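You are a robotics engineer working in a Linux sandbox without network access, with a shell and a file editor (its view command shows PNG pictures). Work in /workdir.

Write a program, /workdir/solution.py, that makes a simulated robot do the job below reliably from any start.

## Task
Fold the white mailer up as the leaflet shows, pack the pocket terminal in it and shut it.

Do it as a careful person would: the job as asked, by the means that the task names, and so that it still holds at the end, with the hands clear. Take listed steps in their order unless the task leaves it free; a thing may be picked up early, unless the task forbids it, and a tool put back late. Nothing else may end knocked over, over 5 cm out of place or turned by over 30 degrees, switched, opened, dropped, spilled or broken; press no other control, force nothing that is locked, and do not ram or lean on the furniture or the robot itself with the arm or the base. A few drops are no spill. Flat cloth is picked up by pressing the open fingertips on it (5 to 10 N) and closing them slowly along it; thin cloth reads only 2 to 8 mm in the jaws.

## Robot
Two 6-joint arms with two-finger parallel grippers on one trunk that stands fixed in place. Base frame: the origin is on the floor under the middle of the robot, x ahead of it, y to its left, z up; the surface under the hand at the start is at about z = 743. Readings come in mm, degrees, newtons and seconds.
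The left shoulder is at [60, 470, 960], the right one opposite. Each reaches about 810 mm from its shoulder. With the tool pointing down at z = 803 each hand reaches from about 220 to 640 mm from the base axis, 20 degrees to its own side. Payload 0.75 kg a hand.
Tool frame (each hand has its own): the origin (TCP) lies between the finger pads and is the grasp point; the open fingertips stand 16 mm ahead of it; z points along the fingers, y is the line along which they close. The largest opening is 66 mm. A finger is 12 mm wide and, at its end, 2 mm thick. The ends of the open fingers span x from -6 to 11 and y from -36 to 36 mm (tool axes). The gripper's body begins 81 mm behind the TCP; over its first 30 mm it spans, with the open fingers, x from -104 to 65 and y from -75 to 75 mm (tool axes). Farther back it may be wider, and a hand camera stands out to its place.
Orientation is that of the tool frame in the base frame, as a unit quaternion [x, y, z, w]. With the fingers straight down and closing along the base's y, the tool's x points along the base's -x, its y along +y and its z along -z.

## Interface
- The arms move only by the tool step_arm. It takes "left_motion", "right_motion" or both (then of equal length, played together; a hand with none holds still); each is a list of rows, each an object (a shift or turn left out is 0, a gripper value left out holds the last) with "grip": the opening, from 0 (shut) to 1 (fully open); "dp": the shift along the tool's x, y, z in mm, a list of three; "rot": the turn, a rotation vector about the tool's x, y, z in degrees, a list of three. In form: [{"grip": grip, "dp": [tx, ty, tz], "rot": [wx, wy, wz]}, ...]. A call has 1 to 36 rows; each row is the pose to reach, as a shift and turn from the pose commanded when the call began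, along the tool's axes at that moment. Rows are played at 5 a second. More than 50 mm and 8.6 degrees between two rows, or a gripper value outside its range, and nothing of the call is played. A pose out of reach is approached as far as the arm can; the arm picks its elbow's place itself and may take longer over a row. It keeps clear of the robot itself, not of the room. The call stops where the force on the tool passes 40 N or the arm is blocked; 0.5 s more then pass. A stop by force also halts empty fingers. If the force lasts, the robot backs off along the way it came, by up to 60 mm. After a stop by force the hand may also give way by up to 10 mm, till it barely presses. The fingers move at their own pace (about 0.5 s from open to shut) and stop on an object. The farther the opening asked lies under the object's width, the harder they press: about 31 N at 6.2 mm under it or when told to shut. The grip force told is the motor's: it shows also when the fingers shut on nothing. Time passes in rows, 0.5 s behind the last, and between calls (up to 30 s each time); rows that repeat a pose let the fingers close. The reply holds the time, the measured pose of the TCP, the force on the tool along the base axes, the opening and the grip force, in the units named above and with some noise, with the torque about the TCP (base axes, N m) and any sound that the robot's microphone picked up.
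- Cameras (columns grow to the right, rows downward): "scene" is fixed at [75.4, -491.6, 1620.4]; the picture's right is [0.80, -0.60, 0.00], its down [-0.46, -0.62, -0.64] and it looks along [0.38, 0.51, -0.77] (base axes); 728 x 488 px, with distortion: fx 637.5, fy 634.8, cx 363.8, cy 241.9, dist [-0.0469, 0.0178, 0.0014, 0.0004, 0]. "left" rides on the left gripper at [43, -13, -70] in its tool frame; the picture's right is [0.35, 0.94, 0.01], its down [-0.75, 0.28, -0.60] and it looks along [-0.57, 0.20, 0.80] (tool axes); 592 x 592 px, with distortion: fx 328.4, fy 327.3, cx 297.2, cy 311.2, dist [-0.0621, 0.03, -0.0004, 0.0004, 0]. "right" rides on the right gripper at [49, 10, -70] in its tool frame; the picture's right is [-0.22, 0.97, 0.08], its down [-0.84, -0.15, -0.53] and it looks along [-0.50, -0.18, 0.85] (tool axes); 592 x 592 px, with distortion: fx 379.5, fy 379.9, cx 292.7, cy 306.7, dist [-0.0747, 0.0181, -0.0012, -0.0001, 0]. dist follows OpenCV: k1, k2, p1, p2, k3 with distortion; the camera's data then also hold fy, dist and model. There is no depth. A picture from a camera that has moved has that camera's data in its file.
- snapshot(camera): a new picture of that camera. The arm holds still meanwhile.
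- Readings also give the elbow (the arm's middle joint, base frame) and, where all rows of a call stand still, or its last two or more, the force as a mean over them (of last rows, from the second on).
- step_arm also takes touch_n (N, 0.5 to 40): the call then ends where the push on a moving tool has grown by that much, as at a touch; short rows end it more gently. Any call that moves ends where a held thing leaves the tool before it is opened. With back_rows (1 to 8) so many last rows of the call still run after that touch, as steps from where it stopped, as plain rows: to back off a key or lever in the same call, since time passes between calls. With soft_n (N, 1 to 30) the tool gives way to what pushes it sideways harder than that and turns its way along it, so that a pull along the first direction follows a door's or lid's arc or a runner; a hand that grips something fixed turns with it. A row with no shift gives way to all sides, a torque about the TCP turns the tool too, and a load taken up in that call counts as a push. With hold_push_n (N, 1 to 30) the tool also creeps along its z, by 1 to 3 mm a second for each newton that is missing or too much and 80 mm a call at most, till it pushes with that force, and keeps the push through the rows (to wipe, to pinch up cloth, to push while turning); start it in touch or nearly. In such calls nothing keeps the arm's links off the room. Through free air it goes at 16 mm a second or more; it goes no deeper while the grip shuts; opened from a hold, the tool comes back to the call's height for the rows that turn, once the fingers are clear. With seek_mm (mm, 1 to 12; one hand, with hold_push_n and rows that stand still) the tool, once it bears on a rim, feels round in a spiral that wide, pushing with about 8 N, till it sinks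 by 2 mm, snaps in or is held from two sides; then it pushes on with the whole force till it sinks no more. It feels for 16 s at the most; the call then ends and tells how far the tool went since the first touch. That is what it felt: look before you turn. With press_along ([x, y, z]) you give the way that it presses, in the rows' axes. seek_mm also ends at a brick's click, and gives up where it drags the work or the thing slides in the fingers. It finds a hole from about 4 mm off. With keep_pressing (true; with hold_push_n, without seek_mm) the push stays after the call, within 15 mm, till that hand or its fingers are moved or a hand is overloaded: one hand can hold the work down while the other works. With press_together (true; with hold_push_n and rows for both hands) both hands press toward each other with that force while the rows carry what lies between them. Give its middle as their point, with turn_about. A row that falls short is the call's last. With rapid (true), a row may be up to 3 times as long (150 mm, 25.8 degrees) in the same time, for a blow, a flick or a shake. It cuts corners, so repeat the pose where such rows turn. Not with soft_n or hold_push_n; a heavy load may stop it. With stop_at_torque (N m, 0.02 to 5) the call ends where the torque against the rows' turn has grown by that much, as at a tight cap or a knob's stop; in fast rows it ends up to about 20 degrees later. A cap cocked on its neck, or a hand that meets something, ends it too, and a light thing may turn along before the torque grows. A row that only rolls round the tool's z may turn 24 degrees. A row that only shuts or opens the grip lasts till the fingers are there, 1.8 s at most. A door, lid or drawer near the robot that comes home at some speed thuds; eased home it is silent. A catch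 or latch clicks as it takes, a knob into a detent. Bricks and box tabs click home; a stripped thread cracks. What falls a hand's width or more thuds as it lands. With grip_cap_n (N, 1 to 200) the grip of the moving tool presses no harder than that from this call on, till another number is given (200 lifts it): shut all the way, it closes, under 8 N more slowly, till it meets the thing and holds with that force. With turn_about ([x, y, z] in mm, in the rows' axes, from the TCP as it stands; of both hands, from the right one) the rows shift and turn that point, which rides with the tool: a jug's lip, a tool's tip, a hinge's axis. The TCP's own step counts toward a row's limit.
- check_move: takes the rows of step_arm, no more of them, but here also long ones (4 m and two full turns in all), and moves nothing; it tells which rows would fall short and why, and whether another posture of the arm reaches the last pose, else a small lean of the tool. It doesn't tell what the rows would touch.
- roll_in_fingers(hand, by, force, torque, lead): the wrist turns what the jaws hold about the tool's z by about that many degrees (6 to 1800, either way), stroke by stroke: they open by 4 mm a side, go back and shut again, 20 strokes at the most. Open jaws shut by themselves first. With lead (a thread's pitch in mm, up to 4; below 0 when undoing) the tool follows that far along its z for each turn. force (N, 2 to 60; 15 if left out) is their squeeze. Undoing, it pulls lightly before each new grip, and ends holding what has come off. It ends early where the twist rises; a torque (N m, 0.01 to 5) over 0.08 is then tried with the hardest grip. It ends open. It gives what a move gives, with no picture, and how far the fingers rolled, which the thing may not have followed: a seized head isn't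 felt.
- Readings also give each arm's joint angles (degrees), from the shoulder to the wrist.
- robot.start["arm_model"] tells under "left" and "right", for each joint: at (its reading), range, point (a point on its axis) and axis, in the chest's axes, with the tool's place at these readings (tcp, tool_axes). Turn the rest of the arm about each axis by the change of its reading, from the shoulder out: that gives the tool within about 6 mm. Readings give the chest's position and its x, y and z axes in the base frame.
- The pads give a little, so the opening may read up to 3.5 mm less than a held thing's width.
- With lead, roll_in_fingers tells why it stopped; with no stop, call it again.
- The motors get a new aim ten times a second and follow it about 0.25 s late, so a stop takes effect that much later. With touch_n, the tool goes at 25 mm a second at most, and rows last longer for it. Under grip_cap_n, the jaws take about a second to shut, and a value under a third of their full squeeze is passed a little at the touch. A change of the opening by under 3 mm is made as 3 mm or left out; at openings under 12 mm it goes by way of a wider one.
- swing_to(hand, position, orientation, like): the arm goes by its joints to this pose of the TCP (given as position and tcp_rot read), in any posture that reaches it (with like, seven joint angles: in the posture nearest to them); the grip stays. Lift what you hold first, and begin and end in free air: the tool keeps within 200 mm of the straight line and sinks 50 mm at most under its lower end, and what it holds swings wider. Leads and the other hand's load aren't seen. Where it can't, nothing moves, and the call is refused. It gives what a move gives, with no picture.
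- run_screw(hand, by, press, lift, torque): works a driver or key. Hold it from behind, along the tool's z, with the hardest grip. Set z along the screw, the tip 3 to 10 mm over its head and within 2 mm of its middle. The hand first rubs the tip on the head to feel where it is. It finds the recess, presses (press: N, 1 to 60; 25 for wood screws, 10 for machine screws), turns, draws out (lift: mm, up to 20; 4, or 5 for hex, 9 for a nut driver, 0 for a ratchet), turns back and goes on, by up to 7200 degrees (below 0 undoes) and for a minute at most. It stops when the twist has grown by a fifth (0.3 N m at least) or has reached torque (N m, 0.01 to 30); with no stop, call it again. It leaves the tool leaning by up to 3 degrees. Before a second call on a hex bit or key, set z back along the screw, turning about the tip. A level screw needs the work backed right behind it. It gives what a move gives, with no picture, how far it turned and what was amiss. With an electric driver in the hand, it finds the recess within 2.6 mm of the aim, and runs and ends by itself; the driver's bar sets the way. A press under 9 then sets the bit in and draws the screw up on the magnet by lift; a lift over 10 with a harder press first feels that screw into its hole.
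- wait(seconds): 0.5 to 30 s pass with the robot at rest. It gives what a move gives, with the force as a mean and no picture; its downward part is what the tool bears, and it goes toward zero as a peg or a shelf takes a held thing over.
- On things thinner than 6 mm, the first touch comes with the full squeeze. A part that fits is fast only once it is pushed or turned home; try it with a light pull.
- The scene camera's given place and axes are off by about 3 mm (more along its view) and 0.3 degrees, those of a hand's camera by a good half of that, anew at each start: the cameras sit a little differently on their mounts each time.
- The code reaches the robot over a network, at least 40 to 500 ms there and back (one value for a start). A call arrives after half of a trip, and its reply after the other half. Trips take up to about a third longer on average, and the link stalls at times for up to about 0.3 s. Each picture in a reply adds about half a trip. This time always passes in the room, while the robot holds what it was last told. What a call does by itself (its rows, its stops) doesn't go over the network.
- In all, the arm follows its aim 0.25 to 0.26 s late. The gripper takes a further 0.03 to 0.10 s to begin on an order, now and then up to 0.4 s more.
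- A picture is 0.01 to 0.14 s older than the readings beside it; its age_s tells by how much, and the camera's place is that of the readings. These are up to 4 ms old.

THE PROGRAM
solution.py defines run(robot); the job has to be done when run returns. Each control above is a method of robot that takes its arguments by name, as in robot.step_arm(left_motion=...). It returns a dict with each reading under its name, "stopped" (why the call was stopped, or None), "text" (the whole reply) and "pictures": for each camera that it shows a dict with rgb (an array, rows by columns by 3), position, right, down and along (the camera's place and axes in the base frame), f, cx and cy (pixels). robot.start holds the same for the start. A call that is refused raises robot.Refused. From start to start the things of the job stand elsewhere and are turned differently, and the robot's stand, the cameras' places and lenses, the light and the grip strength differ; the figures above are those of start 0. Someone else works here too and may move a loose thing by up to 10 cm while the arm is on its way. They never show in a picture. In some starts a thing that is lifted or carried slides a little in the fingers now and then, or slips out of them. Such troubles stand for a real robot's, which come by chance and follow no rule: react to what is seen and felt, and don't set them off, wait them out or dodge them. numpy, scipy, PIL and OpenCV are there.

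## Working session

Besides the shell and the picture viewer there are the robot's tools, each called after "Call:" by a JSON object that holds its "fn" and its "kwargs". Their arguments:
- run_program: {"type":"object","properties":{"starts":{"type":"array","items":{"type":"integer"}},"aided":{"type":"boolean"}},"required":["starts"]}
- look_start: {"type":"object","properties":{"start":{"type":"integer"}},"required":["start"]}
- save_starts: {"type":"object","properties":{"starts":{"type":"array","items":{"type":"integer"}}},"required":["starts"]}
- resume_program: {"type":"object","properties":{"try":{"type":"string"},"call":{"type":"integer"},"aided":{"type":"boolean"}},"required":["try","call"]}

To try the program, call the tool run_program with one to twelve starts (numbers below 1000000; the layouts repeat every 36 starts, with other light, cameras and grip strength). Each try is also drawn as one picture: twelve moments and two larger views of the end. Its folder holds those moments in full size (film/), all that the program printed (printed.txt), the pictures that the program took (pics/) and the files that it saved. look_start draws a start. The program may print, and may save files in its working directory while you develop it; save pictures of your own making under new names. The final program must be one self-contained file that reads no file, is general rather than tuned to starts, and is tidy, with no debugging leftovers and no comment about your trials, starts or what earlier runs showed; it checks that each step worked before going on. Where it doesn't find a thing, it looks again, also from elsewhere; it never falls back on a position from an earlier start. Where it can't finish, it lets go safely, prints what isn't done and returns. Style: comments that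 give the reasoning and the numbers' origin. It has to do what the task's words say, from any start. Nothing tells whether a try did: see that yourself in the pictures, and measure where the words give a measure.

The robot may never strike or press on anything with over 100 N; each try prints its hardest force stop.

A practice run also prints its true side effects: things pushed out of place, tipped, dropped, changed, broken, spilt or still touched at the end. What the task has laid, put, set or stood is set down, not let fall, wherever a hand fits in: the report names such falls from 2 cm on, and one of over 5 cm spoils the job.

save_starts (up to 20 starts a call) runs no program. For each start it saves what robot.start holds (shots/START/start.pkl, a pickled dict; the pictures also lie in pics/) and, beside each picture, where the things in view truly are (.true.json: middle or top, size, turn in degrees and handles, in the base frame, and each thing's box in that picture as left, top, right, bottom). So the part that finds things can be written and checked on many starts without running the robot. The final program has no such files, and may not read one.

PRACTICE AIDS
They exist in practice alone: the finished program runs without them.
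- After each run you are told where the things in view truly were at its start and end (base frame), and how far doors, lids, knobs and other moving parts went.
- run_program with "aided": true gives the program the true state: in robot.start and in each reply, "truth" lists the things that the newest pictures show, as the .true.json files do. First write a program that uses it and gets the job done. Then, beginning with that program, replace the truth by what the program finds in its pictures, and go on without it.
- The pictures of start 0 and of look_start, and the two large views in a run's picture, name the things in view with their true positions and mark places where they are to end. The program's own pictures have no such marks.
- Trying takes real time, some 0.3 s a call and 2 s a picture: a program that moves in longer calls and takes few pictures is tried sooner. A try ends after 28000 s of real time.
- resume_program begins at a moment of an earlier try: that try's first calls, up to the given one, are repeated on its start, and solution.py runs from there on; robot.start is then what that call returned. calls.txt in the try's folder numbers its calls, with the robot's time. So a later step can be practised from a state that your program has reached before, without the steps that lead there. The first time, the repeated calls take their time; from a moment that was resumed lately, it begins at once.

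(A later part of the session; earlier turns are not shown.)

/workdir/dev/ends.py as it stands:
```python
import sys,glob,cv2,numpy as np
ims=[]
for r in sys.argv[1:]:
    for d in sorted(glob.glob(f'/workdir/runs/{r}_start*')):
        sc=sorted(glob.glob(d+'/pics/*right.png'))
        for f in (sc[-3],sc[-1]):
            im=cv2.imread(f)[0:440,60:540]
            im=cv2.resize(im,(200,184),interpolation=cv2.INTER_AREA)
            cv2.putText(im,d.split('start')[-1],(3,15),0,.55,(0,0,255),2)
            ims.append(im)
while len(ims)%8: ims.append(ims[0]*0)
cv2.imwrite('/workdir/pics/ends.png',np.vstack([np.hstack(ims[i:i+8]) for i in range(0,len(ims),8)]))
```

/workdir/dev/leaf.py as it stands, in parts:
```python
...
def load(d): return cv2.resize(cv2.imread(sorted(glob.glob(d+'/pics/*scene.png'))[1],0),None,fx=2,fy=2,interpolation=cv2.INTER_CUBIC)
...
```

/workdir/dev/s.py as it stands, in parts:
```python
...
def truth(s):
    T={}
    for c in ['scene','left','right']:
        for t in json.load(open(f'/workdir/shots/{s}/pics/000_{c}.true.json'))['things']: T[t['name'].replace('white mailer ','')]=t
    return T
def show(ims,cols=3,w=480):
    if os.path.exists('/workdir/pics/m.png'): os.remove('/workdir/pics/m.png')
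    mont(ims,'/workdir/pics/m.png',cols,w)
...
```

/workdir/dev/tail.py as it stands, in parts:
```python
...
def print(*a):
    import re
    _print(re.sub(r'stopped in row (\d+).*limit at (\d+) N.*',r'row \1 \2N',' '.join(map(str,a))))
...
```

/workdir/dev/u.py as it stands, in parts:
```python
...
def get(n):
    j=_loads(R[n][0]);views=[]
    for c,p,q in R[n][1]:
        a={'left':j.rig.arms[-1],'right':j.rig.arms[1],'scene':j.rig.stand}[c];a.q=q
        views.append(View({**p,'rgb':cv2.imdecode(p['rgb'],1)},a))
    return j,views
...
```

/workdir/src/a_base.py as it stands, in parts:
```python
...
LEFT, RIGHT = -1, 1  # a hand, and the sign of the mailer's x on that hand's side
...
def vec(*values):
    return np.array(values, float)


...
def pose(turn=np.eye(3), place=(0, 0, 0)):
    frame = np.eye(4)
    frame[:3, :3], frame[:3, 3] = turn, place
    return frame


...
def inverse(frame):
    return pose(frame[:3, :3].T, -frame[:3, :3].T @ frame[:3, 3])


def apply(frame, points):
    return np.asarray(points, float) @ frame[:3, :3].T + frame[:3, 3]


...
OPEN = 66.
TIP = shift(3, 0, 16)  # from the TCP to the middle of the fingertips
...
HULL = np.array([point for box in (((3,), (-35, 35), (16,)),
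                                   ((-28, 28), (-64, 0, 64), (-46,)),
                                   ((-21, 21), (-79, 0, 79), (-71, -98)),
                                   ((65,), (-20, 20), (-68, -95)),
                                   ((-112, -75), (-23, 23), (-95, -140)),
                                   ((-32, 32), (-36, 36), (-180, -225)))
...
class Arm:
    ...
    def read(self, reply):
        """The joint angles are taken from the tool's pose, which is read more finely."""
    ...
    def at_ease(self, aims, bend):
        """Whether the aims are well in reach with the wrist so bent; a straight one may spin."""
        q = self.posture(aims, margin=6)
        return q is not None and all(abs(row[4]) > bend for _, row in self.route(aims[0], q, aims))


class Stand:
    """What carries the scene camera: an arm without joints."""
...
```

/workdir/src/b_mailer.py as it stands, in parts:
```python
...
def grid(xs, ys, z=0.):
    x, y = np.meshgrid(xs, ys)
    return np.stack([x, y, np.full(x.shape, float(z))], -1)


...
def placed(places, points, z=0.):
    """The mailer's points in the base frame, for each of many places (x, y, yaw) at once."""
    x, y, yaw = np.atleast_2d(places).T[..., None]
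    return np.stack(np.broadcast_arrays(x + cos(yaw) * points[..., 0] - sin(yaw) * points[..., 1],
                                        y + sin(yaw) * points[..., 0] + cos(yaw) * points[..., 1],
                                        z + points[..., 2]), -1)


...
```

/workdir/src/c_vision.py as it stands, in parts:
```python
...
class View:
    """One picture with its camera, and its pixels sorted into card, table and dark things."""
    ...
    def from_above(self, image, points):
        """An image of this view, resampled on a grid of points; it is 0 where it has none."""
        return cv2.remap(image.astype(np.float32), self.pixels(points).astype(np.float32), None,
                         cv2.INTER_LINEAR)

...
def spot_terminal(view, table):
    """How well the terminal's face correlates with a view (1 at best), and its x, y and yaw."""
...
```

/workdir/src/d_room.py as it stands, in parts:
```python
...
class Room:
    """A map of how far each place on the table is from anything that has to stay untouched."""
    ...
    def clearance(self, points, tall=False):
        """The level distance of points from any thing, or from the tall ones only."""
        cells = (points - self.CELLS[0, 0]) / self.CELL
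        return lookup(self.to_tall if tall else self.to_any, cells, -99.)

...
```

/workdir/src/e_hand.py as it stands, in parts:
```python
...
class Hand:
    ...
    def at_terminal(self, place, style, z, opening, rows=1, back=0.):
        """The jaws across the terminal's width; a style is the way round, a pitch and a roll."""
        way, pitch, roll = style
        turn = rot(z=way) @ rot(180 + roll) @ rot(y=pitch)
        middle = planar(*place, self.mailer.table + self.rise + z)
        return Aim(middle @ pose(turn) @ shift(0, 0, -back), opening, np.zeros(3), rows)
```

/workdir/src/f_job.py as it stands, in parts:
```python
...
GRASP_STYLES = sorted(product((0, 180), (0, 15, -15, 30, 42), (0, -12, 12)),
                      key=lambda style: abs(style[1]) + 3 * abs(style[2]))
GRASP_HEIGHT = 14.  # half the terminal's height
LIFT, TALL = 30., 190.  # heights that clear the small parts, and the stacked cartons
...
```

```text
truly, at the start (base frame, mm): white mailer middle [355.0, 263.0, 733.0], turned -75.0 degrees; pocket terminal middle [487.0, -62.0, 746.0], turned 104.0 degrees; white mailer inside top [359.0, 264.0, 734.0], turned -75.0 degrees; lower shell middle [465.0, -593.0, 746.0], turned -92.0 degrees; aerial frame middle [329.0, -484.0, 738.0], turned -57.0 degrees; tested board middle [564.0, -476.0, 753.0], turned -90.0 degrees; round speaker middle [431.0, -412.0, 737.0], turned -91.0 degrees; board rest middle [564.0, -476.0, 740.0], turned -90.0 degrees; white mailer left inner wall middle [310.0, 435.0, 733.0], turned to 0.0 degrees (shut 90.0, open 0.0); white mailer left back ear middle [403.0, 397.0, 733.0], turned to 0.0 degrees (shut 90.0, open 0.0); white mailer left wall top middle [317.0, 408.0, 733.0], turned to 0.0 degrees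 (shut 90.0, open 0.0); white mailer left outer wall middle [324.0, 381.0, 733.0], turned to 0.0 degrees (shut 90.0, open 0.0); white mailer left lid wing middle [488.0, 408.0, 733.0], turned to 0.0 degrees (shut 90.0, open 0.0); stripe reader middle [367.0, -344.0, 737.0], turned -101.0 degrees; white mailer left front ear middle [248.0, 356.0, 733.0], turned to -0.0 degrees (shut 90.0, open 0.0); flat battery middle [508.0, -339.0, 737.0], turned -71.0 degrees
truly, at the end (base frame, mm): white mailer right wall top middle [370.0, -41.0, 785.0], turned to 88.1 degrees (shut 90.0, open 0.0); white mailer left wall top middle [361.0, 146.0, 785.0], turned to 88.8 degrees (shut 90.0, open 0.0); white mailer right lid wing middle [369.0, -36.0, 764.0], turned to 88.0 degrees (shut 90.0, open 0.0); white mailer right outer wall middle [370.0, -43.0, 759.0], turned to 89.5 degrees (shut 90.0, open 0.0); white mailer left lid wing middle [359.0, 141.0, 764.0], turned to 87.9 degrees (shut 90.0, open 0.0); white mailer right inner wall middle [370.0, -39.0, 760.0], turned to 92.0 degrees (shut 90.0, open 0.0); white mailer left outer wall middle [360.0, 148.0, 759.0], turned to 89.5 degrees (shut 90.0, open 0.0); white mailer left inner wall middle [361.0, 144.0, 760.0], turned to 91.3 degrees (shut 90.0, open 0.0); white mailer lid middle [365.0, 52.0, 783.0], turned to 91.0 degrees (shut 90.0, open 0.0); white mailer back wall middle [421.0, 55.0, 759.0], turned to 91.2 degrees (shut 90.0, open 0.0); white mailer front wall middle [309.0, 50.0, 759.0], turned to 89.3 degrees (shut 90.0, open 0.0); white mailer tuck flap middle [311.0, 50.0, 758.0], turned to 88.5 degrees (shut 90.0, open 0.0); stripe reader middle [367.0, -344.0, 737.0], turned -101.0 degrees; flat battery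 middle [508.0, -339.0, 737.0], turned -71.0 degrees; round speaker middle [431.0, -412.0, 737.0], turned -91.0 degrees; mailer leaflet middle [742.0, 192.0, 865.0], turned -94.0 degrees
truly, parts that move: white mailer left inner wall turns from 90 (shut) to 0 (open) degrees: 0 at the start, 0 to 103 on the way, 91.3 at the end; white mailer left back ear turns from 90 (shut) to 0 (open) degrees: 0 at the start, -13.1 to 164.6 on the way, 89.5 at the end; white mailer left wall top turns from 90 (shut) to 0 (open) degrees: 0 at the start, -0.4 to 100.7 on the way, 88.8 at the end; white mailer left outer wall turns from 90 (shut) to 0 (open) degrees: 0 at the start, 0 to 90.5 on the way, 89.5 at the end; white mailer left lid wing turns from 90 (shut) to 0 (open) degrees: 0 at the start, -1.2 to 120.8 on the way, 87.9 at the end; white mailer left front ear turns from 90 (shut) to 0 (open) degrees: -0 at the start, -53.2 to 170.7 on the way, 89.5 at the end; white mailer right inner wall turns from 90 (shut) to 0 (open) degrees: 0 at the start, 0 to 108.3 on the way, 92 at the end; white mailer back wall turns from 90 (shut) to 0 (open) degrees: -0 at the start, -0 to 145.9 on the way, 91.2 at the end
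Done: the terminal is in the folded mailer, and its lid is shut.

start 330: the program ran to its end; ended at 1023 s after 478 calls; force stops 0; side effects: none; picture: runs/094_start330/film.png
truly, at the start (base frame, mm): white mailer middle [319.0, 235.0, 735.0], turned -118.0 degrees; pocket terminal middle [417.0, -48.0, 748.0], turned -93.0 degrees; white mailer inside top [322.0, 233.0, 736.0], turned -118.0 degrees; white mailer left inner wall middle [402.0, 392.0, 735.0], turned to 0.0 degrees (shut 90.0, open 0.0); white mailer left wall top middle [389.0, 368.0, 735.0], turned to 0.0 degrees (shut 90.0, open 0.0); white mailer left front ear middle [302.0, 376.0, 735.0], turned to -0.0 degrees (shut 90.0, open 0.0); white mailer right inner wall middle [236.0, 77.0, 735.0], turned to 0.0 degrees (shut 90.0, open 0.0); white mailer left outer wall middle [376.0, 343.0, 735.0], turned to 0.0 degrees (shut 90.0, open 0.0); white mailer right back ear middle [335.0, 93.0, 735.0], turned to 0.0 degrees (shut 90.0, open 0.0); white mailer right wall top middle [249.0, 102.0, 735.0], turned to 0.0 degrees (shut 90.0, open 0.0); white mailer right outer wall middle [262.0, 127.0, 735.0], turned to 0.0 degrees (shut 90.0, open 0.0); white mailer right lid wing middle [416.0, 64.0, 735.0], turned to 0.0 degrees (shut 90.0, open 0.0); white mailer left back ear middle [445.0, 302.0, 735.0], turned to 0.0 degrees (shut 90.0, open 0.0); white mailer front wall middle [247.0, 273.0, 735.0], turned to 0.0 degrees (shut 90.0, open 0.0); white mailer back wall middle [392.0, 197.0, 735.0], turned to -0.0 degrees (shut 90.0, open 0.0); white mailer lid middle [463.0, 159.0, 735.0], turned to -0.0 degrees (shut 90.0, open 0.0)
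truly, at the end (base frame, mm): white mailer right wall top middle [378.0, -42.0, 787.0], turned to 88.5 degrees (shut 90.0, open 0.0); white mailer left wall top middle [354.0, 144.0, 787.0], turned to 88.8 degrees (shut 90.0, open 0.0); white mailer right lid wing middle [376.0, -37.0, 766.0], turned to 88.0 degrees (shut 90.0, open 0.0); white mailer right outer wall middle [378.0, -44.0, 761.0], turned to 89.5 degrees (shut 90.0, open 0.0); white mailer left lid wing middle [353.0, 138.0, 766.0], turned to 87.8 degrees (shut 90.0, open 0.0); white mailer right inner wall middle [377.0, -40.0, 762.0], turned to 91.6 degrees (shut 90.0, open 0.0); white mailer left outer wall middle [353.0, 146.0, 761.0], turned to 89.5 degrees (shut 90.0, open 0.0); white mailer left inner wall middle [354.0, 141.0, 762.0], turned to 91.3 degrees (shut 90.0, open 0.0); white mailer lid middle [366.0, 51.0, 785.0], turned to 91.1 degrees (shut 90.0, open 0.0); white mailer back wall middle [421.0, 58.0, 761.0], turned to 91.1 degrees (shut 90.0, open 0.0); white mailer front wall middle [310.0, 44.0, 761.0], turned to 89.3 degrees (shut 90.0, open 0.0); white mailer tuck flap middle [312.0, 44.0, 760.0], turned to 88.4 degrees (shut 90.0, open 0.0); round speaker middle [351.0, -386.0, 739.0], turned -54.0 degrees; mailer leaflet middle [727.0, 262.0, 867.0], turned -95.0 degrees; flat battery middle [469.0, -419.0, 739.0], turned -79.0 degrees; stripe reader middle [245.0, -436.0, 739.0], turned -87.0 degrees
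truly, parts that move: white mailer left inner wall turns from 90 (shut) to 0 (open) degrees: 0 at the start, 0 to 103 on the way, 91.3 at the end; white mailer left wall top turns from 90 (shut) to 0 (open) degrees: 0 at the start, -0.5 to 102.4 on the way, 88.8 at the end; white mailer left front ear turns from 90 (shut) to 0 (open) degrees: -0 at the start, -53.9 to 168.7 on the way, 89.5 at the end; white mailer right inner wall turns from 90 (shut) to 0 (open) degrees: 0 at the start, 0 to 109.2 on the way, 91.6 at the end; white mailer left outer wall turns from 90 (shut) to 0 (open) degrees: 0 at the start, 0 to 90.5 on the way, 89.5 at the end; white mailer right back ear turns from 90 (shut) to 0 (open) degrees: 0 at the start, -10.6 to 165.7 on the way, 89.5 at the end; white mailer right wall top turns from 90 (shut) to 0 (open) degrees: 0 at the start, -0.6 to 100.9 on the way, 88.5 at the end; white mailer right outer wall turns from 90 (shut) to 0 (open) degrees: 0 at the start, 0 to 90.5 on the way, 89.5 at the end
packing the terminal: the terminal is not in sight
packing the terminal: something is in the way of the right hand
packing the terminal: something is in the way of the right hand
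packing the terminal: the terminal is not where it was
Done: the terminal is in the folded mailer, and its lid is shut.

start 331: the program ran to its end; ended at 931 s after 379 calls; force stops 0; side effects: none; picture: runs/094_start331/film.png
truly, at the start (base frame, mm): white mailer middle [307.0, 104.0, 738.0], turned -66.0 degrees; pocket terminal middle [545.0, -146.0, 750.0], turned 122.0 degrees; white mailer inside top [311.0, 105.0, 739.0], turned -66.0 degrees; white mailer right inner wall middle [379.0, -59.0, 738.0], turned to 0.0 degrees (shut 90.0, open 0.0); white mailer right wall top middle [368.0, -34.0, 738.0], turned to 0.0 degrees (shut 90.0, open 0.0); white mailer right front ear middle [281.0, -37.0, 738.0], turned to -0.0 degrees (shut 90.0, open 0.0); white mailer right outer wall middle [356.0, -8.0, 738.0], turned to 0.0 degrees (shut 90.0, open 0.0); white mailer left back ear middle [333.0, 244.0, 738.0], turned to 0.0 degrees (shut 90.0, open 0.0); white mailer left lid wing middle [415.0, 268.0, 738.0], turned to 0.0 degrees (shut 90.0, open 0.0); white mailer back wall middle [382.0, 137.0, 738.0], turned to -0.0 degrees (shut 90.0, open 0.0); white mailer left outer wall middle [258.0, 215.0, 738.0], turned to 0.0 degrees (shut 90.0, open 0.0); white mailer left wall top middle [246.0, 241.0, 738.0], turned to 0.0 degrees (shut 90.0, open 0.0); white mailer right back ear middle [428.0, 28.0, 738.0], turned to 0.0 degrees (shut 90.0, open 0.0); white mailer lid middle [456.0, 169.0, 738.0], turned to -0.0 degrees (shut 90.0, open 0.0); white mailer left inner wall middle [235.0, 267.0, 738.0], turned to 0.0 degrees (shut 90.0, open 0.0); white mailer front wall middle [232.0, 71.0, 738.0], turned to 0.0 degrees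 (shut 90.0, open 0.0)
truly, at the end (base frame, mm): white mailer right wall top middle [369.0, -37.0, 790.0], turned to 88.6 degrees (shut 90.0, open 0.0); white mailer left wall top middle [343.0, 148.0, 790.0], turned to 88.7 degrees (shut 90.0, open 0.0); white mailer right lid wing middle [367.0, -32.0, 768.0], turned to 88.1 degrees (shut 90.0, open 0.0); white mailer right outer wall middle [369.0, -39.0, 764.0], turned to 89.5 degrees (shut 90.0, open 0.0); white mailer right inner wall middle [369.0, -35.0, 764.0], turned to 91.2 degrees (shut 90.0, open 0.0); white mailer left lid wing middle [342.0, 143.0, 768.0], turned to 87.8 degrees (shut 90.0, open 0.0); white mailer left outer wall middle [342.0, 151.0, 764.0], turned to 89.5 degrees (shut 90.0, open 0.0); white mailer left inner wall middle [343.0, 146.0, 764.0], turned to 91.4 degrees (shut 90.0, open 0.0); white mailer lid middle [356.0, 56.0, 787.0], turned to 90.9 degrees (shut 90.0, open 0.0); white mailer back wall middle [411.0, 63.0, 764.0], turned to 91.3 degrees (shut 90.0, open 0.0); white mailer front wall middle [300.0, 48.0, 763.0], turned to 89.2 degrees (shut 90.0, open 0.0); white mailer tuck flap middle [302.0, 48.0, 762.0], turned to 88.6 degrees (shut 90.0, open 0.0); round speaker middle [382.0, -452.0, 741.0], turned -60.0 degrees; mailer leaflet middle [758.0, 103.0, 869.0], turned -91.0 degrees
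truly, parts that move: white mailer right inner wall turns from 90 (shut) to 0 (open) degrees: 0 at the start, 0 to 109.3 on the way, 91.2 at the end; white mailer right wall top turns from 90 (shut) to 0 (open) degrees: 0 at the start, -0.5 to 98.9 on the way, 88.6 at the end; white mailer right front ear turns from 90 (shut) to 0 (open) degrees: -0 at the start, -37.6 to 171.9 on the way, 89.5 at the end; white mailer right outer wall turns from 90 (shut) to 0 (open) degrees: 0 at the start, 0 to 90.5 on the way, 89.5 at the end; white mailer left back ear turns from 90 (shut) to 0 (open) degrees: 0 at the start, -13.7 to 162.9 on the way, 89.5 at the end; white mailer left lid wing turns from 90 (shut) to 0 (open) degrees: 0 at the start, -1.3 to 121.9 on the way, 87.8 at the end; white mailer back wall turns from 90 (shut) to 0 (open) degrees: -0 at the start, -0 to 146.1 on the way, 91.3 at the end; white mailer left outer wall turns from 90 (shut) to 0 (open) degrees: 0 at the start, 0 to 90.5 on the way, 89.5 at the end
Done: the terminal is in the folded mailer, and its lid is shut.

start 332: the program ran to its end; ended at 970 s after 423 calls; force stops 0; side effects: none; picture: runs/094_start332/film.png
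truly, at the start (base frame, mm): white mailer middle [371.0, 144.0, 731.0], turned -84.0 degrees; pocket terminal middle [486.0, -106.0, 744.0], turned -89.0 degrees; white mailer inside top [375.0, 144.0, 732.0], turned -84.0 degrees; white mailer right inner wall middle [391.0, -33.0, 731.0], turned to 0.0 degrees (shut 90.0, open 0.0); white mailer right wall top middle [388.0, -5.0, 731.0], turned to 0.0 degrees (shut 90.0, open 0.0); white mailer right front ear middle [304.0, 18.0, 731.0], turned to -0.0 degrees (shut 90.0, open 0.0); white mailer right outer wall middle [385.0, 23.0, 731.0], turned to 0.0 degrees (shut 90.0, open 0.0); white mailer right back ear middle [464.0, 36.0, 731.0], turned to 0.0 degrees (shut 90.0, open 0.0); white mailer left wall top middle [355.0, 293.0, 731.0], turned to 0.0 degrees (shut 90.0, open 0.0); white mailer left outer wall middle [358.0, 265.0, 731.0], turned to 0.0 degrees (shut 90.0, open 0.0); white mailer left inner wall middle [352.0, 321.0, 731.0], turned to 0.0 degrees (shut 90.0, open 0.0); white mailer left back ear middle [438.0, 270.0, 731.0], turned to 0.0 degrees (shut 90.0, open 0.0); white mailer front wall middle [290.0, 135.0, 731.0], turned to 0.0 degrees (shut 90.0, open 0.0); white mailer left front ear middle [278.0, 252.0, 731.0], turned to -0.0 degrees (shut 90.0, open 0.0); white mailer right lid wing middle [547.0, 56.0, 731.0], turned to 0.0 degrees (shut 90.0, open 0.0); white mailer back wall middle [453.0, 153.0, 731.0], turned to -0.0 degrees (shut 90.0, open 0.0)
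truly, at the end (base frame, mm): white mailer right wall top middle [374.0, -42.0, 783.0], turned to 89.6 degrees (shut 90.0, open 0.0); white mailer left wall top middle [351.0, 144.0, 783.0], turned to 90.0 degrees (shut 90.0, open 0.0); white mailer right lid wing middle [372.0, -37.0, 762.0], turned to 88.0 degrees (shut 90.0, open 0.0); white mailer right outer wall middle [374.0, -44.0, 757.0], turned to 89.5 degrees (shut 90.0, open 0.0); white mailer right inner wall middle [373.0, -39.0, 758.0], turned to 90.6 degrees (shut 90.0, open 0.0); white mailer left lid wing middle [350.0, 139.0, 762.0], turned to 87.9 degrees (shut 90.0, open 0.0); white mailer left outer wall middle [351.0, 146.0, 757.0], turned to 89.5 degrees (shut 90.0, open 0.0); white mailer left inner wall middle [351.0, 142.0, 757.0], turned to 90.2 degrees (shut 90.0, open 0.0); white mailer lid middle [362.0, 51.0, 781.0], turned to 90.8 degrees (shut 90.0, open 0.0); white mailer back wall middle [417.0, 58.0, 757.0], turned to 91.4 degrees (shut 90.0, open 0.0); white mailer front wall middle [306.0, 44.0, 757.0], turned to 89.0 degrees (shut 90.0, open 0.0); white mailer tuck flap middle [308.0, 45.0, 756.0], turned to 88.8 degrees (shut 90.0, open 0.0); stripe reader middle [397.0, -399.0, 735.0], turned -38.0 degrees; round speaker middle [491.0, -382.0, 735.0], turned -96.0 degrees; flat battery middle [585.0, -398.0, 735.0], turned -57.0 degrees; mailer leaflet middle [777.0, 223.0, 863.0], turned -94.0 degrees
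truly, parts that move: white mailer right inner wall turns from 90 (shut) to 0 (open) degrees: 0 at the start, 0 to 110.7 on the way, 90.6 at the end; white mailer right wall top turns from 90 (shut) to 0 (open) degrees: 0 at the start, -0.5 to 102.9 on the way, 89.6 at the end; white mailer right front ear turns from 90 (shut) to 0 (open) degrees: -0 at the start, -50.8 to 172 on the way, 89.5 at the end; white mailer right outer wall turns from 90 (shut) to 0 (open) degrees: 0 at the start, 0 to 90.5 on the way, 89.5 at the end; white mailer right back ear turns from 90 (shut) to 0 (open) degrees: 0 at the start, -11.2 to 164.5 on the way, 89.5 at the end; white mailer left wall top turns from 90 (shut) to 0 (open) degrees: 0 at the start, -0.3 to 101.6 on the way, 90 at the end; white mailer left outer wall turns from 90 (shut) to 0 (open) degrees: 0 at the start, 0 to 90.5 on the way, 89.5 at the end; white mailer left inner wall turns from 90 (shut) to 0 (open) degrees: 0 at the start, 0 to 102.6 on the way, 90.2 at the end
Done: the terminal is in the folded mailer, and its lid is shut.

start 333: the program ran to its end; ended at 959 s after 396 calls; force stops 0; side effects: none; picture: runs/094_start333/film.png
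truly, at the start (base frame, mm): white mailer middle [321.0, 180.0, 742.0], turned -66.0 degrees; pocket terminal middle [346.0, -83.0, 754.0], turned -133.0 degrees; white mailer inside top [325.0, 181.0, 743.0], turned -66.0 degrees; white mailer right inner wall middle [393.0, 17.0, 742.0], turned to 0.0 degrees (shut 90.0, open 0.0); white mailer right wall top middle [382.0, 42.0, 742.0], turned to 0.0 degrees (shut 90.0, open 0.0); white mailer right front ear middle [295.0, 40.0, 742.0], turned to -0.0 degrees (shut 90.0, open 0.0); white mailer right outer wall middle [370.0, 68.0, 742.0], turned to 0.0 degrees (shut 90.0, open 0.0); white mailer right back ear middle [442.0, 104.0, 742.0], turned to 0.0 degrees (shut 90.0, open 0.0); white mailer left back ear middle [348.0, 320.0, 742.0], turned to 0.0 degrees (shut 90.0, open 0.0); white mailer left lid wing middle [430.0, 344.0, 742.0], turned to 0.0 degrees (shut 90.0, open 0.0); white mailer left wall top middle [261.0, 317.0, 742.0], turned to 0.0 degrees (shut 90.0, open 0.0); white mailer left inner wall middle [250.0, 343.0, 742.0], turned to 0.0 degrees (shut 90.0, open 0.0); white mailer left outer wall middle [272.0, 292.0, 742.0], turned to 0.0 degrees (shut 90.0, open 0.0); white mailer front wall middle [247.0, 147.0, 742.0], turned to 0.0 degrees (shut 90.0, open 0.0); white mailer lid middle [471.0, 245.0, 742.0], turned to -0.0 degrees (shut 90.0, open 0.0); white mailer back wall middle [397.0, 213.0, 742.0], turned to -0.0 degrees (shut 90.0, open 0.0)
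truly, at the end (base frame, mm): white mailer right wall top middle [380.0, -45.0, 794.0], turned to 89.8 degrees (shut 90.0, open 0.0); white mailer left wall top middle [355.0, 141.0, 794.0], turned to 89.0 degrees (shut 90.0, open 0.0); white mailer right lid wing middle [377.0, -40.0, 772.0], turned to 87.9 degrees (shut 90.0, open 0.0); white mailer right outer wall middle [380.0, -47.0, 768.0], turned to 89.5 degrees (shut 90.0, open 0.0); white mailer right inner wall middle [379.0, -42.0, 768.0], turned to 90.3 degrees (shut 90.0, open 0.0); white mailer left lid wing middle [354.0, 135.0, 772.0], turned to 87.9 degrees (shut 90.0, open 0.0); white mailer left outer wall middle [355.0, 143.0, 768.0], turned to 89.5 degrees (shut 90.0, open 0.0); white mailer left inner wall middle [356.0, 139.0, 768.0], turned to 91.1 degrees (shut 90.0, open 0.0); white mailer lid middle [367.0, 48.0, 791.0], turned to 90.8 degrees (shut 90.0, open 0.0); white mailer back wall middle [422.0, 55.0, 768.0], turned to 91.4 degrees (shut 90.0, open 0.0); white mailer front wall middle [312.0, 41.0, 767.0], turned to 89.0 degrees (shut 90.0, open 0.0); white mailer tuck flap middle [313.0, 41.0, 766.0], turned to 88.8 degrees (shut 90.0, open 0.0); stripe reader middle [396.0, -360.0, 746.0], turned -37.0 degrees; flat battery middle [522.0, -328.0, 746.0], turned -60.0 degrees; round speaker middle [442.0, -391.0, 745.0], turned -66.0 degrees; mailer leaflet middle [731.0, 283.0, 873.0], turned -75.0 degrees
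truly, parts that move: white mailer right inner wall turns from 90 (shut) to 0 (open) degrees: 0 at the start, 0 to 105.8 on the way, 90.3 at the end; white mailer right wall top turns from 90 (shut) to 0 (open) degrees: 0 at the start, -0.6 to 102.7 on the way, 89.8 at the end; white mailer right front ear turns from 90 (shut) to 0 (open) degrees: -0 at the start, -52.4 to 172 on the way, 89.5 at the end; white mailer right outer wall turns from 90 (shut) to 0 (open) degrees: 0 at the start, 0 to 90.5 on the way, 89.5 at the end; white mailer right back ear turns from 90 (shut) to 0 (open) degrees: 0 at the start, -11.8 to 165.6 on the way, 89.5 at the end; white mailer left back ear turns from 90 (shut) to 0 (open) degrees: 0 at the start, -13.6 to 162 on the way, 89.5 at the end; white mailer left lid wing turns from 90 (shut) to 0 (open) degrees: 0 at the start, -1.3 to 119.3 on the way, 87.9 at the end; white mailer left wall top turns from 90 (shut) to 0 (open) degrees: 0 at the start, -0.4 to 102.9 on the way, 89 at the end
Done: the terminal is in the folded mailer, and its lid is shut.

start 334: the program ran to its end; ended at 837 s after 386 calls; force stops 0; side effects: none; picture: runs/094_start334/film.png
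truly, at the start (base frame, mm): white mailer middle [351.0, 158.0, 748.0], turned -90.0 degrees; pocket terminal middle [478.0, -153.0, 760.0], turned 125.0 degrees; white mailer inside top [355.0, 158.0, 749.0], turned -90.0 degrees; white mailer right inner wall middle [350.0, -21.0, 748.0], turned to 0.0 degrees (shut 90.0, open 0.0); white mailer right wall top middle [350.0, 7.0, 748.0], turned to 0.0 degrees (shut 90.0, open 0.0); white mailer right outer wall middle [350.0, 36.0, 748.0], turned to 0.0 degrees (shut 90.0, open 0.0); white mailer right front ear middle [270.0, 40.0, 748.0], turned to -0.0 degrees (shut 90.0, open 0.0); white mailer right back ear middle [431.0, 40.0, 748.0], turned to 0.0 degrees (shut 90.0, open 0.0); white mailer left inner wall middle [351.0, 336.0, 748.0], turned to 0.0 degrees (shut 90.0, open 0.0); white mailer left wall top middle [351.0, 308.0, 748.0], turned to 0.0 degrees (shut 90.0, open 0.0); white mailer right lid wing middle [516.0, 50.0, 748.0], turned to 0.0 degrees (shut 90.0, open 0.0); white mailer left back ear middle [432.0, 275.0, 748.0], turned to 0.0 degrees (shut 90.0, open 0.0); white mailer left outer wall middle [351.0, 280.0, 748.0], turned to 0.0 degrees (shut 90.0, open 0.0); white mailer front wall middle [269.0, 158.0, 748.0], turned to 0.0 degrees (shut 90.0, open 0.0); white mailer back wall middle [433.0, 157.0, 748.0], turned to -0.0 degrees (shut 90.0, open 0.0); white mailer left front ear middle [271.0, 276.0, 748.0], turned to -0.0 degrees (shut 90.0, open 0.0)
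truly, at the end (base frame, mm): white mailer left wall top middle [358.0, 153.0, 800.0], turned to 88.5 degrees (shut 90.0, open 0.0); white mailer right wall top middle [360.0, -34.0, 800.0], turned to 89.6 degrees (shut 90.0, open 0.0); white mailer left lid wing middle [357.0, 148.0, 778.0], turned to 87.9 degrees (shut 90.0, open 0.0); white mailer right lid wing middle [358.0, -28.0, 778.0], turned to 88.8 degrees (shut 90.0, open 0.0); white mailer left outer wall middle [358.0, 156.0, 774.0], turned to 89.5 degrees (shut 90.0, open 0.0); white mailer right outer wall middle [360.0, -36.0, 774.0], turned to 89.5 degrees (shut 90.0, open 0.0); white mailer left inner wall middle [358.0, 151.0, 774.0], turned to 91.6 degrees (shut 90.0, open 0.0); white mailer right inner wall middle [360.0, -31.0, 774.0], turned to 89.6 degrees (shut 90.0, open 0.0); white mailer lid middle [359.0, 60.0, 797.0], turned to 91.0 degrees (shut 90.0, open 0.0); white mailer back wall middle [414.0, 60.0, 774.0], turned to 91.2 degrees (shut 90.0, open 0.0); white mailer front wall middle [302.0, 59.0, 773.0], turned to 89.3 degrees (shut 90.0, open 0.0); white mailer tuck flap middle [304.0, 59.0, 772.0], turned to 88.5 degrees (shut 90.0, open 0.0); flat battery middle [485.0, -349.0, 751.0], turned -129.0 degrees; round speaker middle [395.0, -382.0, 751.0], turned -69.0 degrees; stripe reader middle [310.0, -422.0, 751.0], turned -72.0 degrees; mailer leaflet middle [732.0, 138.0, 879.0], turned -87.0 degrees
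truly, parts that move: white mailer right inner wall turns from 90 (shut) to 0 (open) degrees: 0 at the start, 0 to 107.8 on the way, 89.6 at the end; white mailer right wall top turns from 90 (shut) to 0 (open) degrees: 0 at the start, -0.5 to 101.1 on the way, 89.6 at the end; white mailer right outer wall turns from 90 (shut) to 0 (open) degrees: 0 at the start, 0 to 90.5 on the way, 89.5 at the end; white mailer right front ear turns from 90 (shut) to 0 (open) degrees: -0 at the start, -49.9 to 171.6 on the way, 89.5 at the end; white mailer right back ear turns from 90 (shut) to 0 (open) degrees: 0 at the start, -11.4 to 166.8 on the way, 89.5 at the end; white mailer left inner wall turns from 90 (shut) to 0 (open) degrees: 0 at the start, 0 to 106.9 on the way, 91.6 at the end; white mailer left wall top turns from 90 (shut) to 0 (open) degrees: 0 at the start, -0.4 to 101.4 on the way, 88.5 at the end; white mailer right lid wing turns from 90 (shut) to 0 (open) degrees: 0 at the start, 0 to 121.3 on the way, 88.8 at the end
Done: the terminal is in the folded mailer, and its lid is shut.

start 335: the program ran to its end; ended at 985 s after 448 calls; force stops 0; side effects: none; picture: runs/094_start335/film.png
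truly, at the start (base frame, mm): white mailer middle [346.0, 222.0, 739.0], turned -109.0 degrees; pocket terminal middle [436.0, -29.0, 751.0], turned -25.0 degrees; white mailer inside top [349.0, 221.0, 740.0], turned -109.0 degrees; lower shell middle [393.0, -589.0, 752.0], turned -76.0 degrees; tested board middle [514.0, -450.0, 759.0], turned -91.0 degrees; board rest middle [514.0, -450.0, 745.0], turned -91.0 degrees; aerial frame middle [280.0, -439.0, 743.0], turned -114.0 degrees; white mailer left inner wall middle [403.0, 391.0, 739.0], turned to 0.0 degrees (shut 90.0, open 0.0); white mailer left wall top middle [394.0, 364.0, 739.0], turned to 0.0 degrees (shut 90.0, open 0.0); flat battery middle [432.0, -344.0, 743.0], turned -143.0 degrees; white mailer left outer wall middle [385.0, 337.0, 739.0], turned to 0.0 degrees (shut 90.0, open 0.0); white mailer left front ear middle [308.0, 360.0, 739.0], turned to -0.0 degrees (shut 90.0, open 0.0); platen roller middle [390.0, -873.0, 756.0], turned -90.0 degrees; terminal leaflet middle [688.0, -727.0, 871.0], turned -90.0 degrees; roller rest middle [390.0, -873.0, 746.0], turned -90.0 degrees; white mailer left back ear middle [460.0, 307.0, 739.0], turned to 0.0 degrees (shut 90.0, open 0.0)
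truly, at the end (base frame, mm): white mailer right wall top middle [376.0, -42.0, 791.0], turned to 87.3 degrees (shut 90.0, open 0.0); white mailer left wall top middle [362.0, 145.0, 791.0], turned to 87.8 degrees (shut 90.0, open 0.0); white mailer right lid wing middle [374.0, -36.0, 769.0], turned to 88.0 degrees (shut 90.0, open 0.0); white mailer left lid wing middle [361.0, 140.0, 769.0], turned to 88.0 degrees (shut 90.0, open 0.0); white mailer right outer wall middle [376.0, -44.0, 765.0], turned to 89.5 degrees (shut 90.0, open 0.0); white mailer left outer wall middle [362.0, 148.0, 765.0], turned to 89.5 degrees (shut 90.0, open 0.0); white mailer right inner wall middle [376.0, -39.0, 766.0], turned to 92.7 degrees (shut 90.0, open 0.0); white mailer left inner wall middle [362.0, 143.0, 766.0], turned to 92.3 degrees (shut 90.0, open 0.0); white mailer lid middle [369.0, 52.0, 789.0], turned to 90.8 degrees (shut 90.0, open 0.0); white mailer back wall middle [424.0, 56.0, 765.0], turned to 91.4 degrees (shut 90.0, open 0.0); white mailer front wall middle [313.0, 48.0, 765.0], turned to 89.0 degrees (shut 90.0, open 0.0); white mailer tuck flap middle [315.0, 48.0, 764.0], turned to 88.8 degrees (shut 90.0, open 0.0); stripe reader middle [326.0, -335.0, 743.0], turned -75.0 degrees; flat battery middle [432.0, -344.0, 743.0], turned -143.0 degrees; round speaker middle [373.0, -378.0, 742.0], turned -88.0 degrees; mailer leaflet middle [718.0, 183.0, 871.0], turned -91.0 degrees
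truly, parts that move: white mailer left inner wall turns from 90 (shut) to 0 (open) degrees: 0 at the start, 0 to 103.2 on the way, 92.3 at the end; white mailer left wall top turns from 90 (shut) to 0 (open) degrees: 0 at the start, -0.5 to 101.8 on the way, 87.8 at the end; white mailer left outer wall turns from 90 (shut) to 0 (open) degrees: 0 at the start, 0 to 90.5 on the way, 89.5 at the end; white mailer left front ear turns from 90 (shut) to 0 (open) degrees: -0 at the start, -55 to 172 on the way, 89.5 at the end; white mailer left back ear turns from 90 (shut) to 0 (open) degrees: 0 at the start, -12.6 to 164.8 on the way, 89.5 at the end; white mailer front wall turns from 90 (shut) to 0 (open) degrees: 0 at the start, 0 to 156.5 on the way, 89 at the end; white mailer left lid wing turns from 90 (shut) to 0 (open) degrees: 0 at the start, -1.7 to 122.3 on the way, 88 at the end; white mailer back wall turns from 90 (shut) to 0 (open) degrees: -0 at the start, -0 to 145.6 on the way, 91.4 at the end
bringing the blank between the hands: the left arm has no posture for the push
Done: the terminal is in the folded mailer, and its lid is shut.
```

```bash
cd /workdir && python dev/ends.py 094 && rm -f pics/m.png; python - <<'E'
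import glob,cv2,numpy as np,json
ims=[]
for s in (324,330):
    fs=[f for f in sorted(glob.glob(f'/workdir/runs/094_start{s}/pics/*right.png')) if int(f.split('/')[-1][:3])>300]
    js=[json.load(open(f[:-3]+'json')) for f in fs]
    close=[k for k,j in enumerate(js) if j['position'][2]<960]
    sel=[fs[k] for k in range(close[0],close[-1]+2) if k in close or k-1 in close]
    print(s,[(f.split('/')[-1][:3],[round(v) for v in js[fs.index(f)]['position']]) for f in sel])
    for f in sel:
        im=cv2.resize(cv2.imread(f),(180,180),interpolation=cv2.INTER_AREA); cv2.putText(im,str(s)+' '+f.split('/')[-1][:3],(3,15),0,.5,(0,0,255),2); ims.append(im)
    while len(ims)%9: ims.append(ims[0]*0)
cv2.imwrite('/workdir/pics/m.png',np.vstack([np.hstack(ims[i:i+9]) for i in range(0,len(ims),9)]))
E
```

```text
324 [('319', [505, -288, 921]), ('321', [513, -285, 886]), ('323', [523, -284, 852]), ('332', [368, -162, 976]), ('340', [504, -293, 921]), ('342', [510, -287, 887]), ('344', [518, -284, 854]), ('352', [368, -160, 975]), ('360', [606, -267, 918]), ('362', [591, -261, 882]), ('364', [582, -262, 851]), ('373', [371, -161, 977]), ('380', [370, -191, 941]), ('382', [366, -179, 905]), ('384', [364, -170, 872]), ('394', [369, -161, 977])]
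330 [('361', [525, -234, 932]), ('363', [519, -244, 898]), ('365', [520, -254, 868]), ('373', [378, -178, 968]), ('418', [627, -312, 939]), ('422', [379, -179, 969]), ('435', [597, -212, 930]), ('437', [600, -214, 894]), ('439', [608, -215, 863]), ('449', [378, -178, 969])]
```

View /workdir/pics/ends.png

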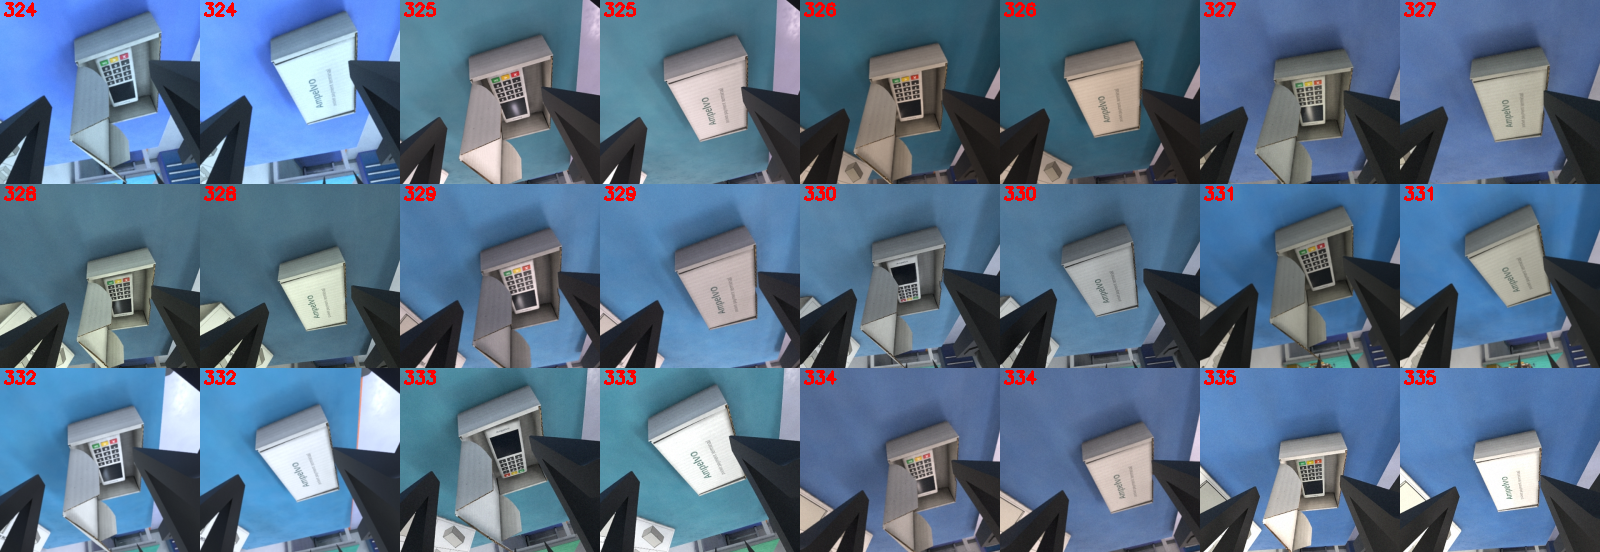

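View /workdir/pics/m.png

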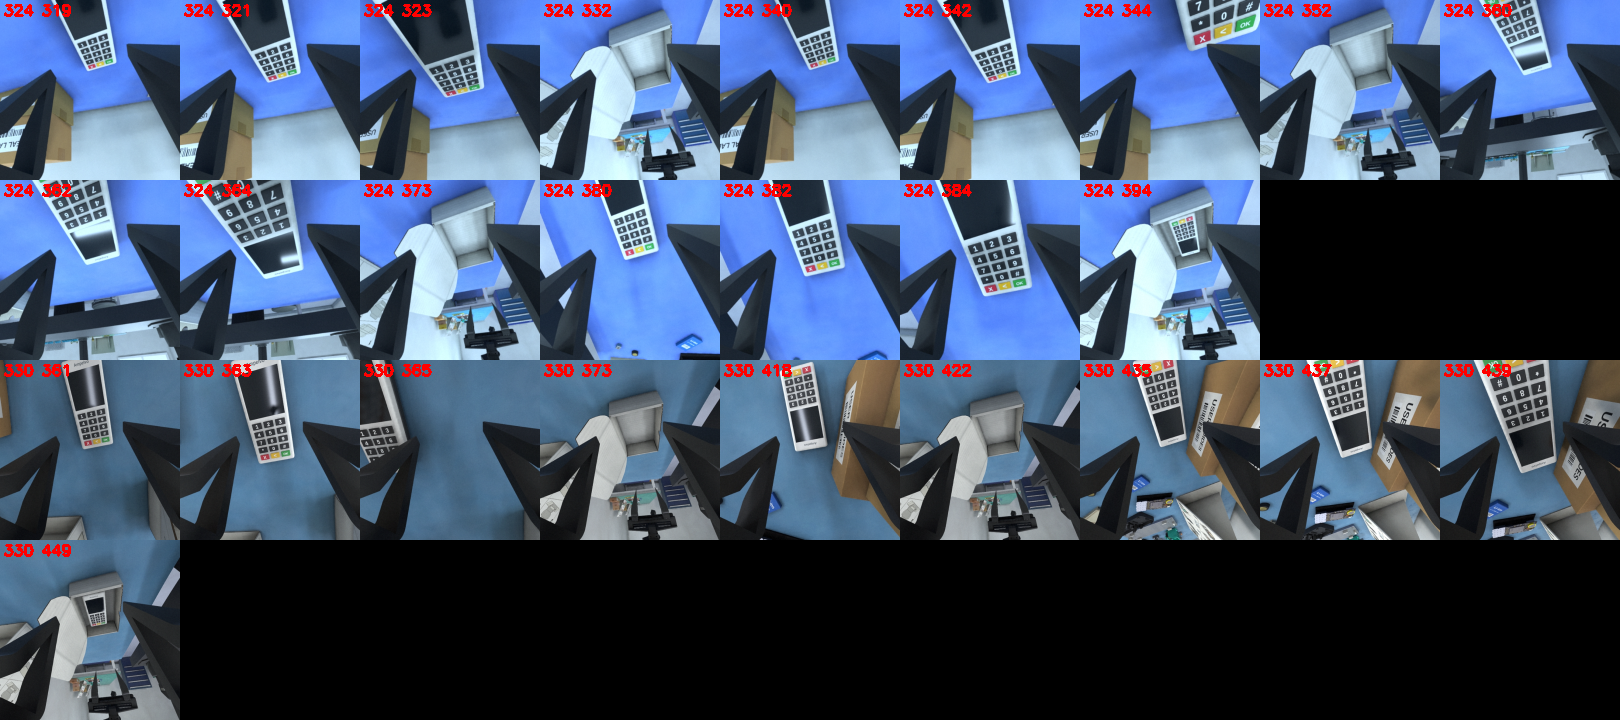

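```bash
cd /workdir && rm -f pics/m.png; ls runs/094_start330/pics/*.png | xargs -n1 basename | awk -F_ '$1>=365 && $1<=440' | tr '\n' ' '; ls runs/094_start330/film; cat dev/u.py; python - <<'E'
import glob,cv2,numpy as np,json
fs=[f for f in sorted(glob.glob('/workdir/runs/094_start330/pics/*scene.png')) if 350<int(f.split('/')[-1][:3])<452]
fs=[fs[0],fs[2],fs[-1]]
ims=[]
for f in fs:
    im=cv2.resize(cv2.imread(f),(520,350),interpolation=cv2.INTER_AREA); cv2.putText(im,f.split('/')[-1][:3],(3,15),0,.5,(0,0,255),2); ims.append(im)
cv2.imwrite('/workdir/pics/m.png',np.hstack(ims))
E
```

```text
365_right.png 371_left.png 373_right.png 374_scene.png 377_scene.png 379_right.png 381_scene.png 383_right.png 387_left.png 389_right.png 390_scene.png 393_scene.png 395_right.png 397_scene.png 399_right.png 403_left.png 405_right.png 406_scene.png 409_scene.png 411_right.png 413_scene.png 415_right.png 418_right.png 420_left.png 422_right.png 423_scene.png 426_scene.png 428_right.png 430_scene.png 432_right.png 435_right.png 437_right.png 439_right.png 00_0s.png
01_71s.png
02_130s.png
03_237s.png
04_425s.png
05_545s.png
06_695s.png
07_759s.png
08_806s.png
09_856s.png
10_963s.png
11_1023s.png
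# room maps of the cached surveys
exec(open('s.py').read())
R=pickle.load(open('surveys.pkl','rb'))
def get(n):
    j=_loads(R[n][0]);views=[]
    for c,p,q in R[n][1]:
        a={'left':j.rig.arms[-1],'right':j.rig.arms[1],'scene':j.rig.stand}[c];a.q=q
        views.append(View({**p,'rgb':cv2.imdecode(p['rgb'],1)},a))
    return j,views
def draw(n,crop=(slice(0,190),slice(10,150))):
    j,views=get(n);room=Room(views,j.mailer,j.terminal)
    P=grid(np.arange(99,899,2.),np.arange(-701,699,2.),j.mailer.table);im=np.zeros((*P.shape[:2],3))
    for v in(views[0],views[4],views[3],views[1],views[2]):
        a=v.from_above(v.rgb,P);ok=(a.min(-1)>0)&((v.from_above(v.dark,P)<.5)|(im.max(-1)==0));im[ok]=a[ok]
    im=np.uint8(np.clip(im*200,0,255))[...,::-1].copy()
    f=cv2.resize(np.uint8(room.to_any<0),None,fx=2,fy=2,interpolation=0);cv2.drawContours(im,cv2.findContours(f,cv2.RETR_LIST,1)[0],-1,(0,0,255),1)
    try: pl=room.parking_places(j.terminal,j.mailer,room.work_place())
    except Setback as e: pl=[];print(n,e)
    if pl: cv2.polylines(im,[np.int32((placed(pl[0],np.array([(-70,-29,0),(70,-29,0),(70,29,0),(-70,29,0)]))[0,:,:2]-(99,-701))/2)],True,(0,255,0),1)
    im=np.ascontiguousarray(im[2*crop[0].start:2*crop[0].stop,2*crop[1].start:2*crop[1].stop].transpose(1,0,2)[::-1,::-1]);cv2.putText(im,str(n),(4,20),0,.7,(0,255,255),2);return im
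if __name__=='__main__':
    show([draw(int(n),(slice(20,150),slice(20,130))) for n in sys.argv[1:] or sorted(R)[:30]],6,260)
```

View /workdir/pics/m.png

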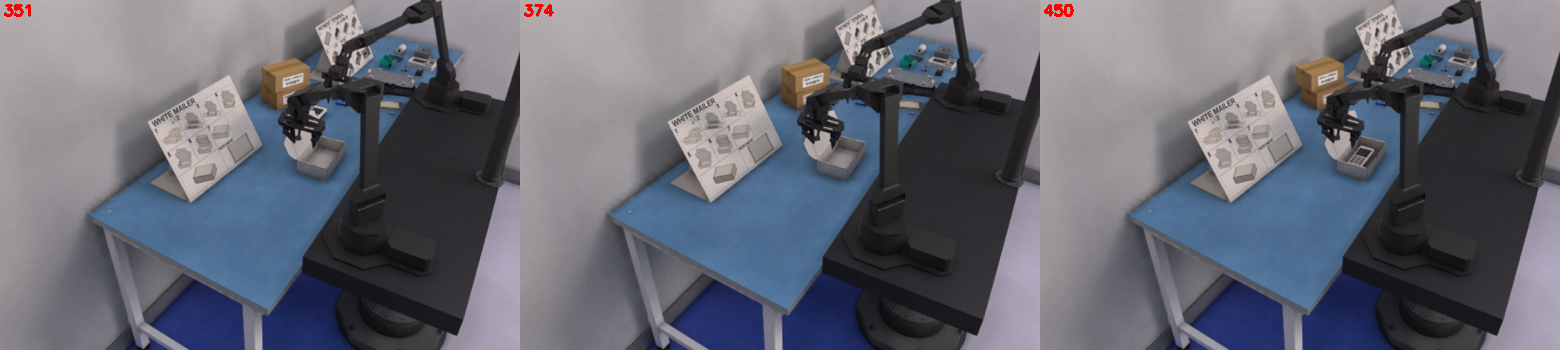

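```bash
cd /workdir/dev; cat > t330.py <<'E'
exec(open('u.py').read().split("if __name__")[0])
print(sorted(R))
d='/workdir/runs/094_start330/pics/'
def V(n):
    p=json.load(open(d+n+'.json')); p['rgb']=cv2.imread(d+n+'.png')[...,::-1]; return View(p,Stand())
for n in ('361_right','379_right','395_right','418_right','435_right'):
    print(n,max((spot_terminal(V(n),734+k) for k in (-10,0,10)),key=itemgetter(0)))
for s in range(36):
    T=truth(s)
    c=[(k,v.get('centre'),v.get('size'),v.get('yaw')) for k,v in T.items() if 'carton' in k or 'box' in k]
    if s==6 or (c and s<5): print(s,c)
E
python t330.py
```

```text
[7, 8, 9, 10, 12, 14, 15, 16, 17, 18, 19, 20, 21, 22, 23, 24, 25, 26, 27, 28, 29, 30, 31, 32, 33, 34, 35, 68, 106, 137, 150, 181, 216, 219, 220, 221, 226, 228]
361_right (0.8032076954841614, array([ 517., -226.,  -93.]))
379_right (0.42312371730804443, array([ 464.,   58., -109.]))
395_right (0.4204672873020172, array([ 460.,   57., -109.]))
418_right (0.7547367811203003, array([ 616., -251.,  -98.]))
435_right (0.7975459694862366, array([ 607., -256.,  -99.]))
6 []
```

```bash
cd /workdir/dev && cat > t330.py <<'E'
exec(open('u.py').read().split("if __name__")[0])
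j,views=get(150);j.room=Room(views,j.mailer,j.terminal);room=j.room
j.terminal=vec(612,-254,-98);hand=j.hands[RIGHT]
for style in GRASP_STYLES:
    pick=[hand.at_terminal(j.terminal,style,GRASP_HEIGHT+l,OPEN,back=b) for b,l in ((130,0),(0,0),(0,LIFT))]
    hull=np.vstack([apply(a.pose@inverse(TIP),HULL) for a in pick]);low=hull[hull[:,2]<j.mailer.table+TALL]
    if hand.arm.at_ease(pick,0): print(style,round(float(room.clearance(low,tall=True).min())),hand.arm.at_ease(pick,8),end=' | ')
P=grid(np.arange(99,899,2.),np.arange(-701,699,2.),j.mailer.table);ims=[]
for v in (views[1],views[2],views[0]):
    im=np.uint8(np.clip(v.from_above(v.rgb,P)*200,0,255))[...,::-1].copy()
    for m,c in ((room.to_any,(0,0,255)),(room.to_tall,(0,255,255))):
        f=cv2.resize(np.uint8(m<0),None,fx=2,fy=2,interpolation=0);cv2.drawContours(im,cv2.findContours(f,cv2.RETR_LIST,1)[0],-1,c,1)
    cv2.polylines(im,[np.int32((placed(j.terminal,np.array([(-70,-29,0),(70,-29,0),(70,29,0),(-70,29,0)]))[0,:,:2]-(99,-701))/2)],True,(0,255,0),1)
    ims.append(np.ascontiguousarray(im[80:400,100:400].transpose(1,0,2)[::-1,::-1]))
show(ims,3,400)
E
python t330.py
```

```text
(0, -15, 0) -26 True | (180, 15, 0) -29 True | (180, 30, 0) -35 True | (0, 0, 12) 4 True | (180, 0, -12) -4 True | (180, 42, 0) -39 True | (0, -15, 12) -8 True | (180, 15, -12) -11 True | (180, -15, -12) 8 True | (180, 30, -12) -20 True | (180, 42, -12) -23 True | 
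```

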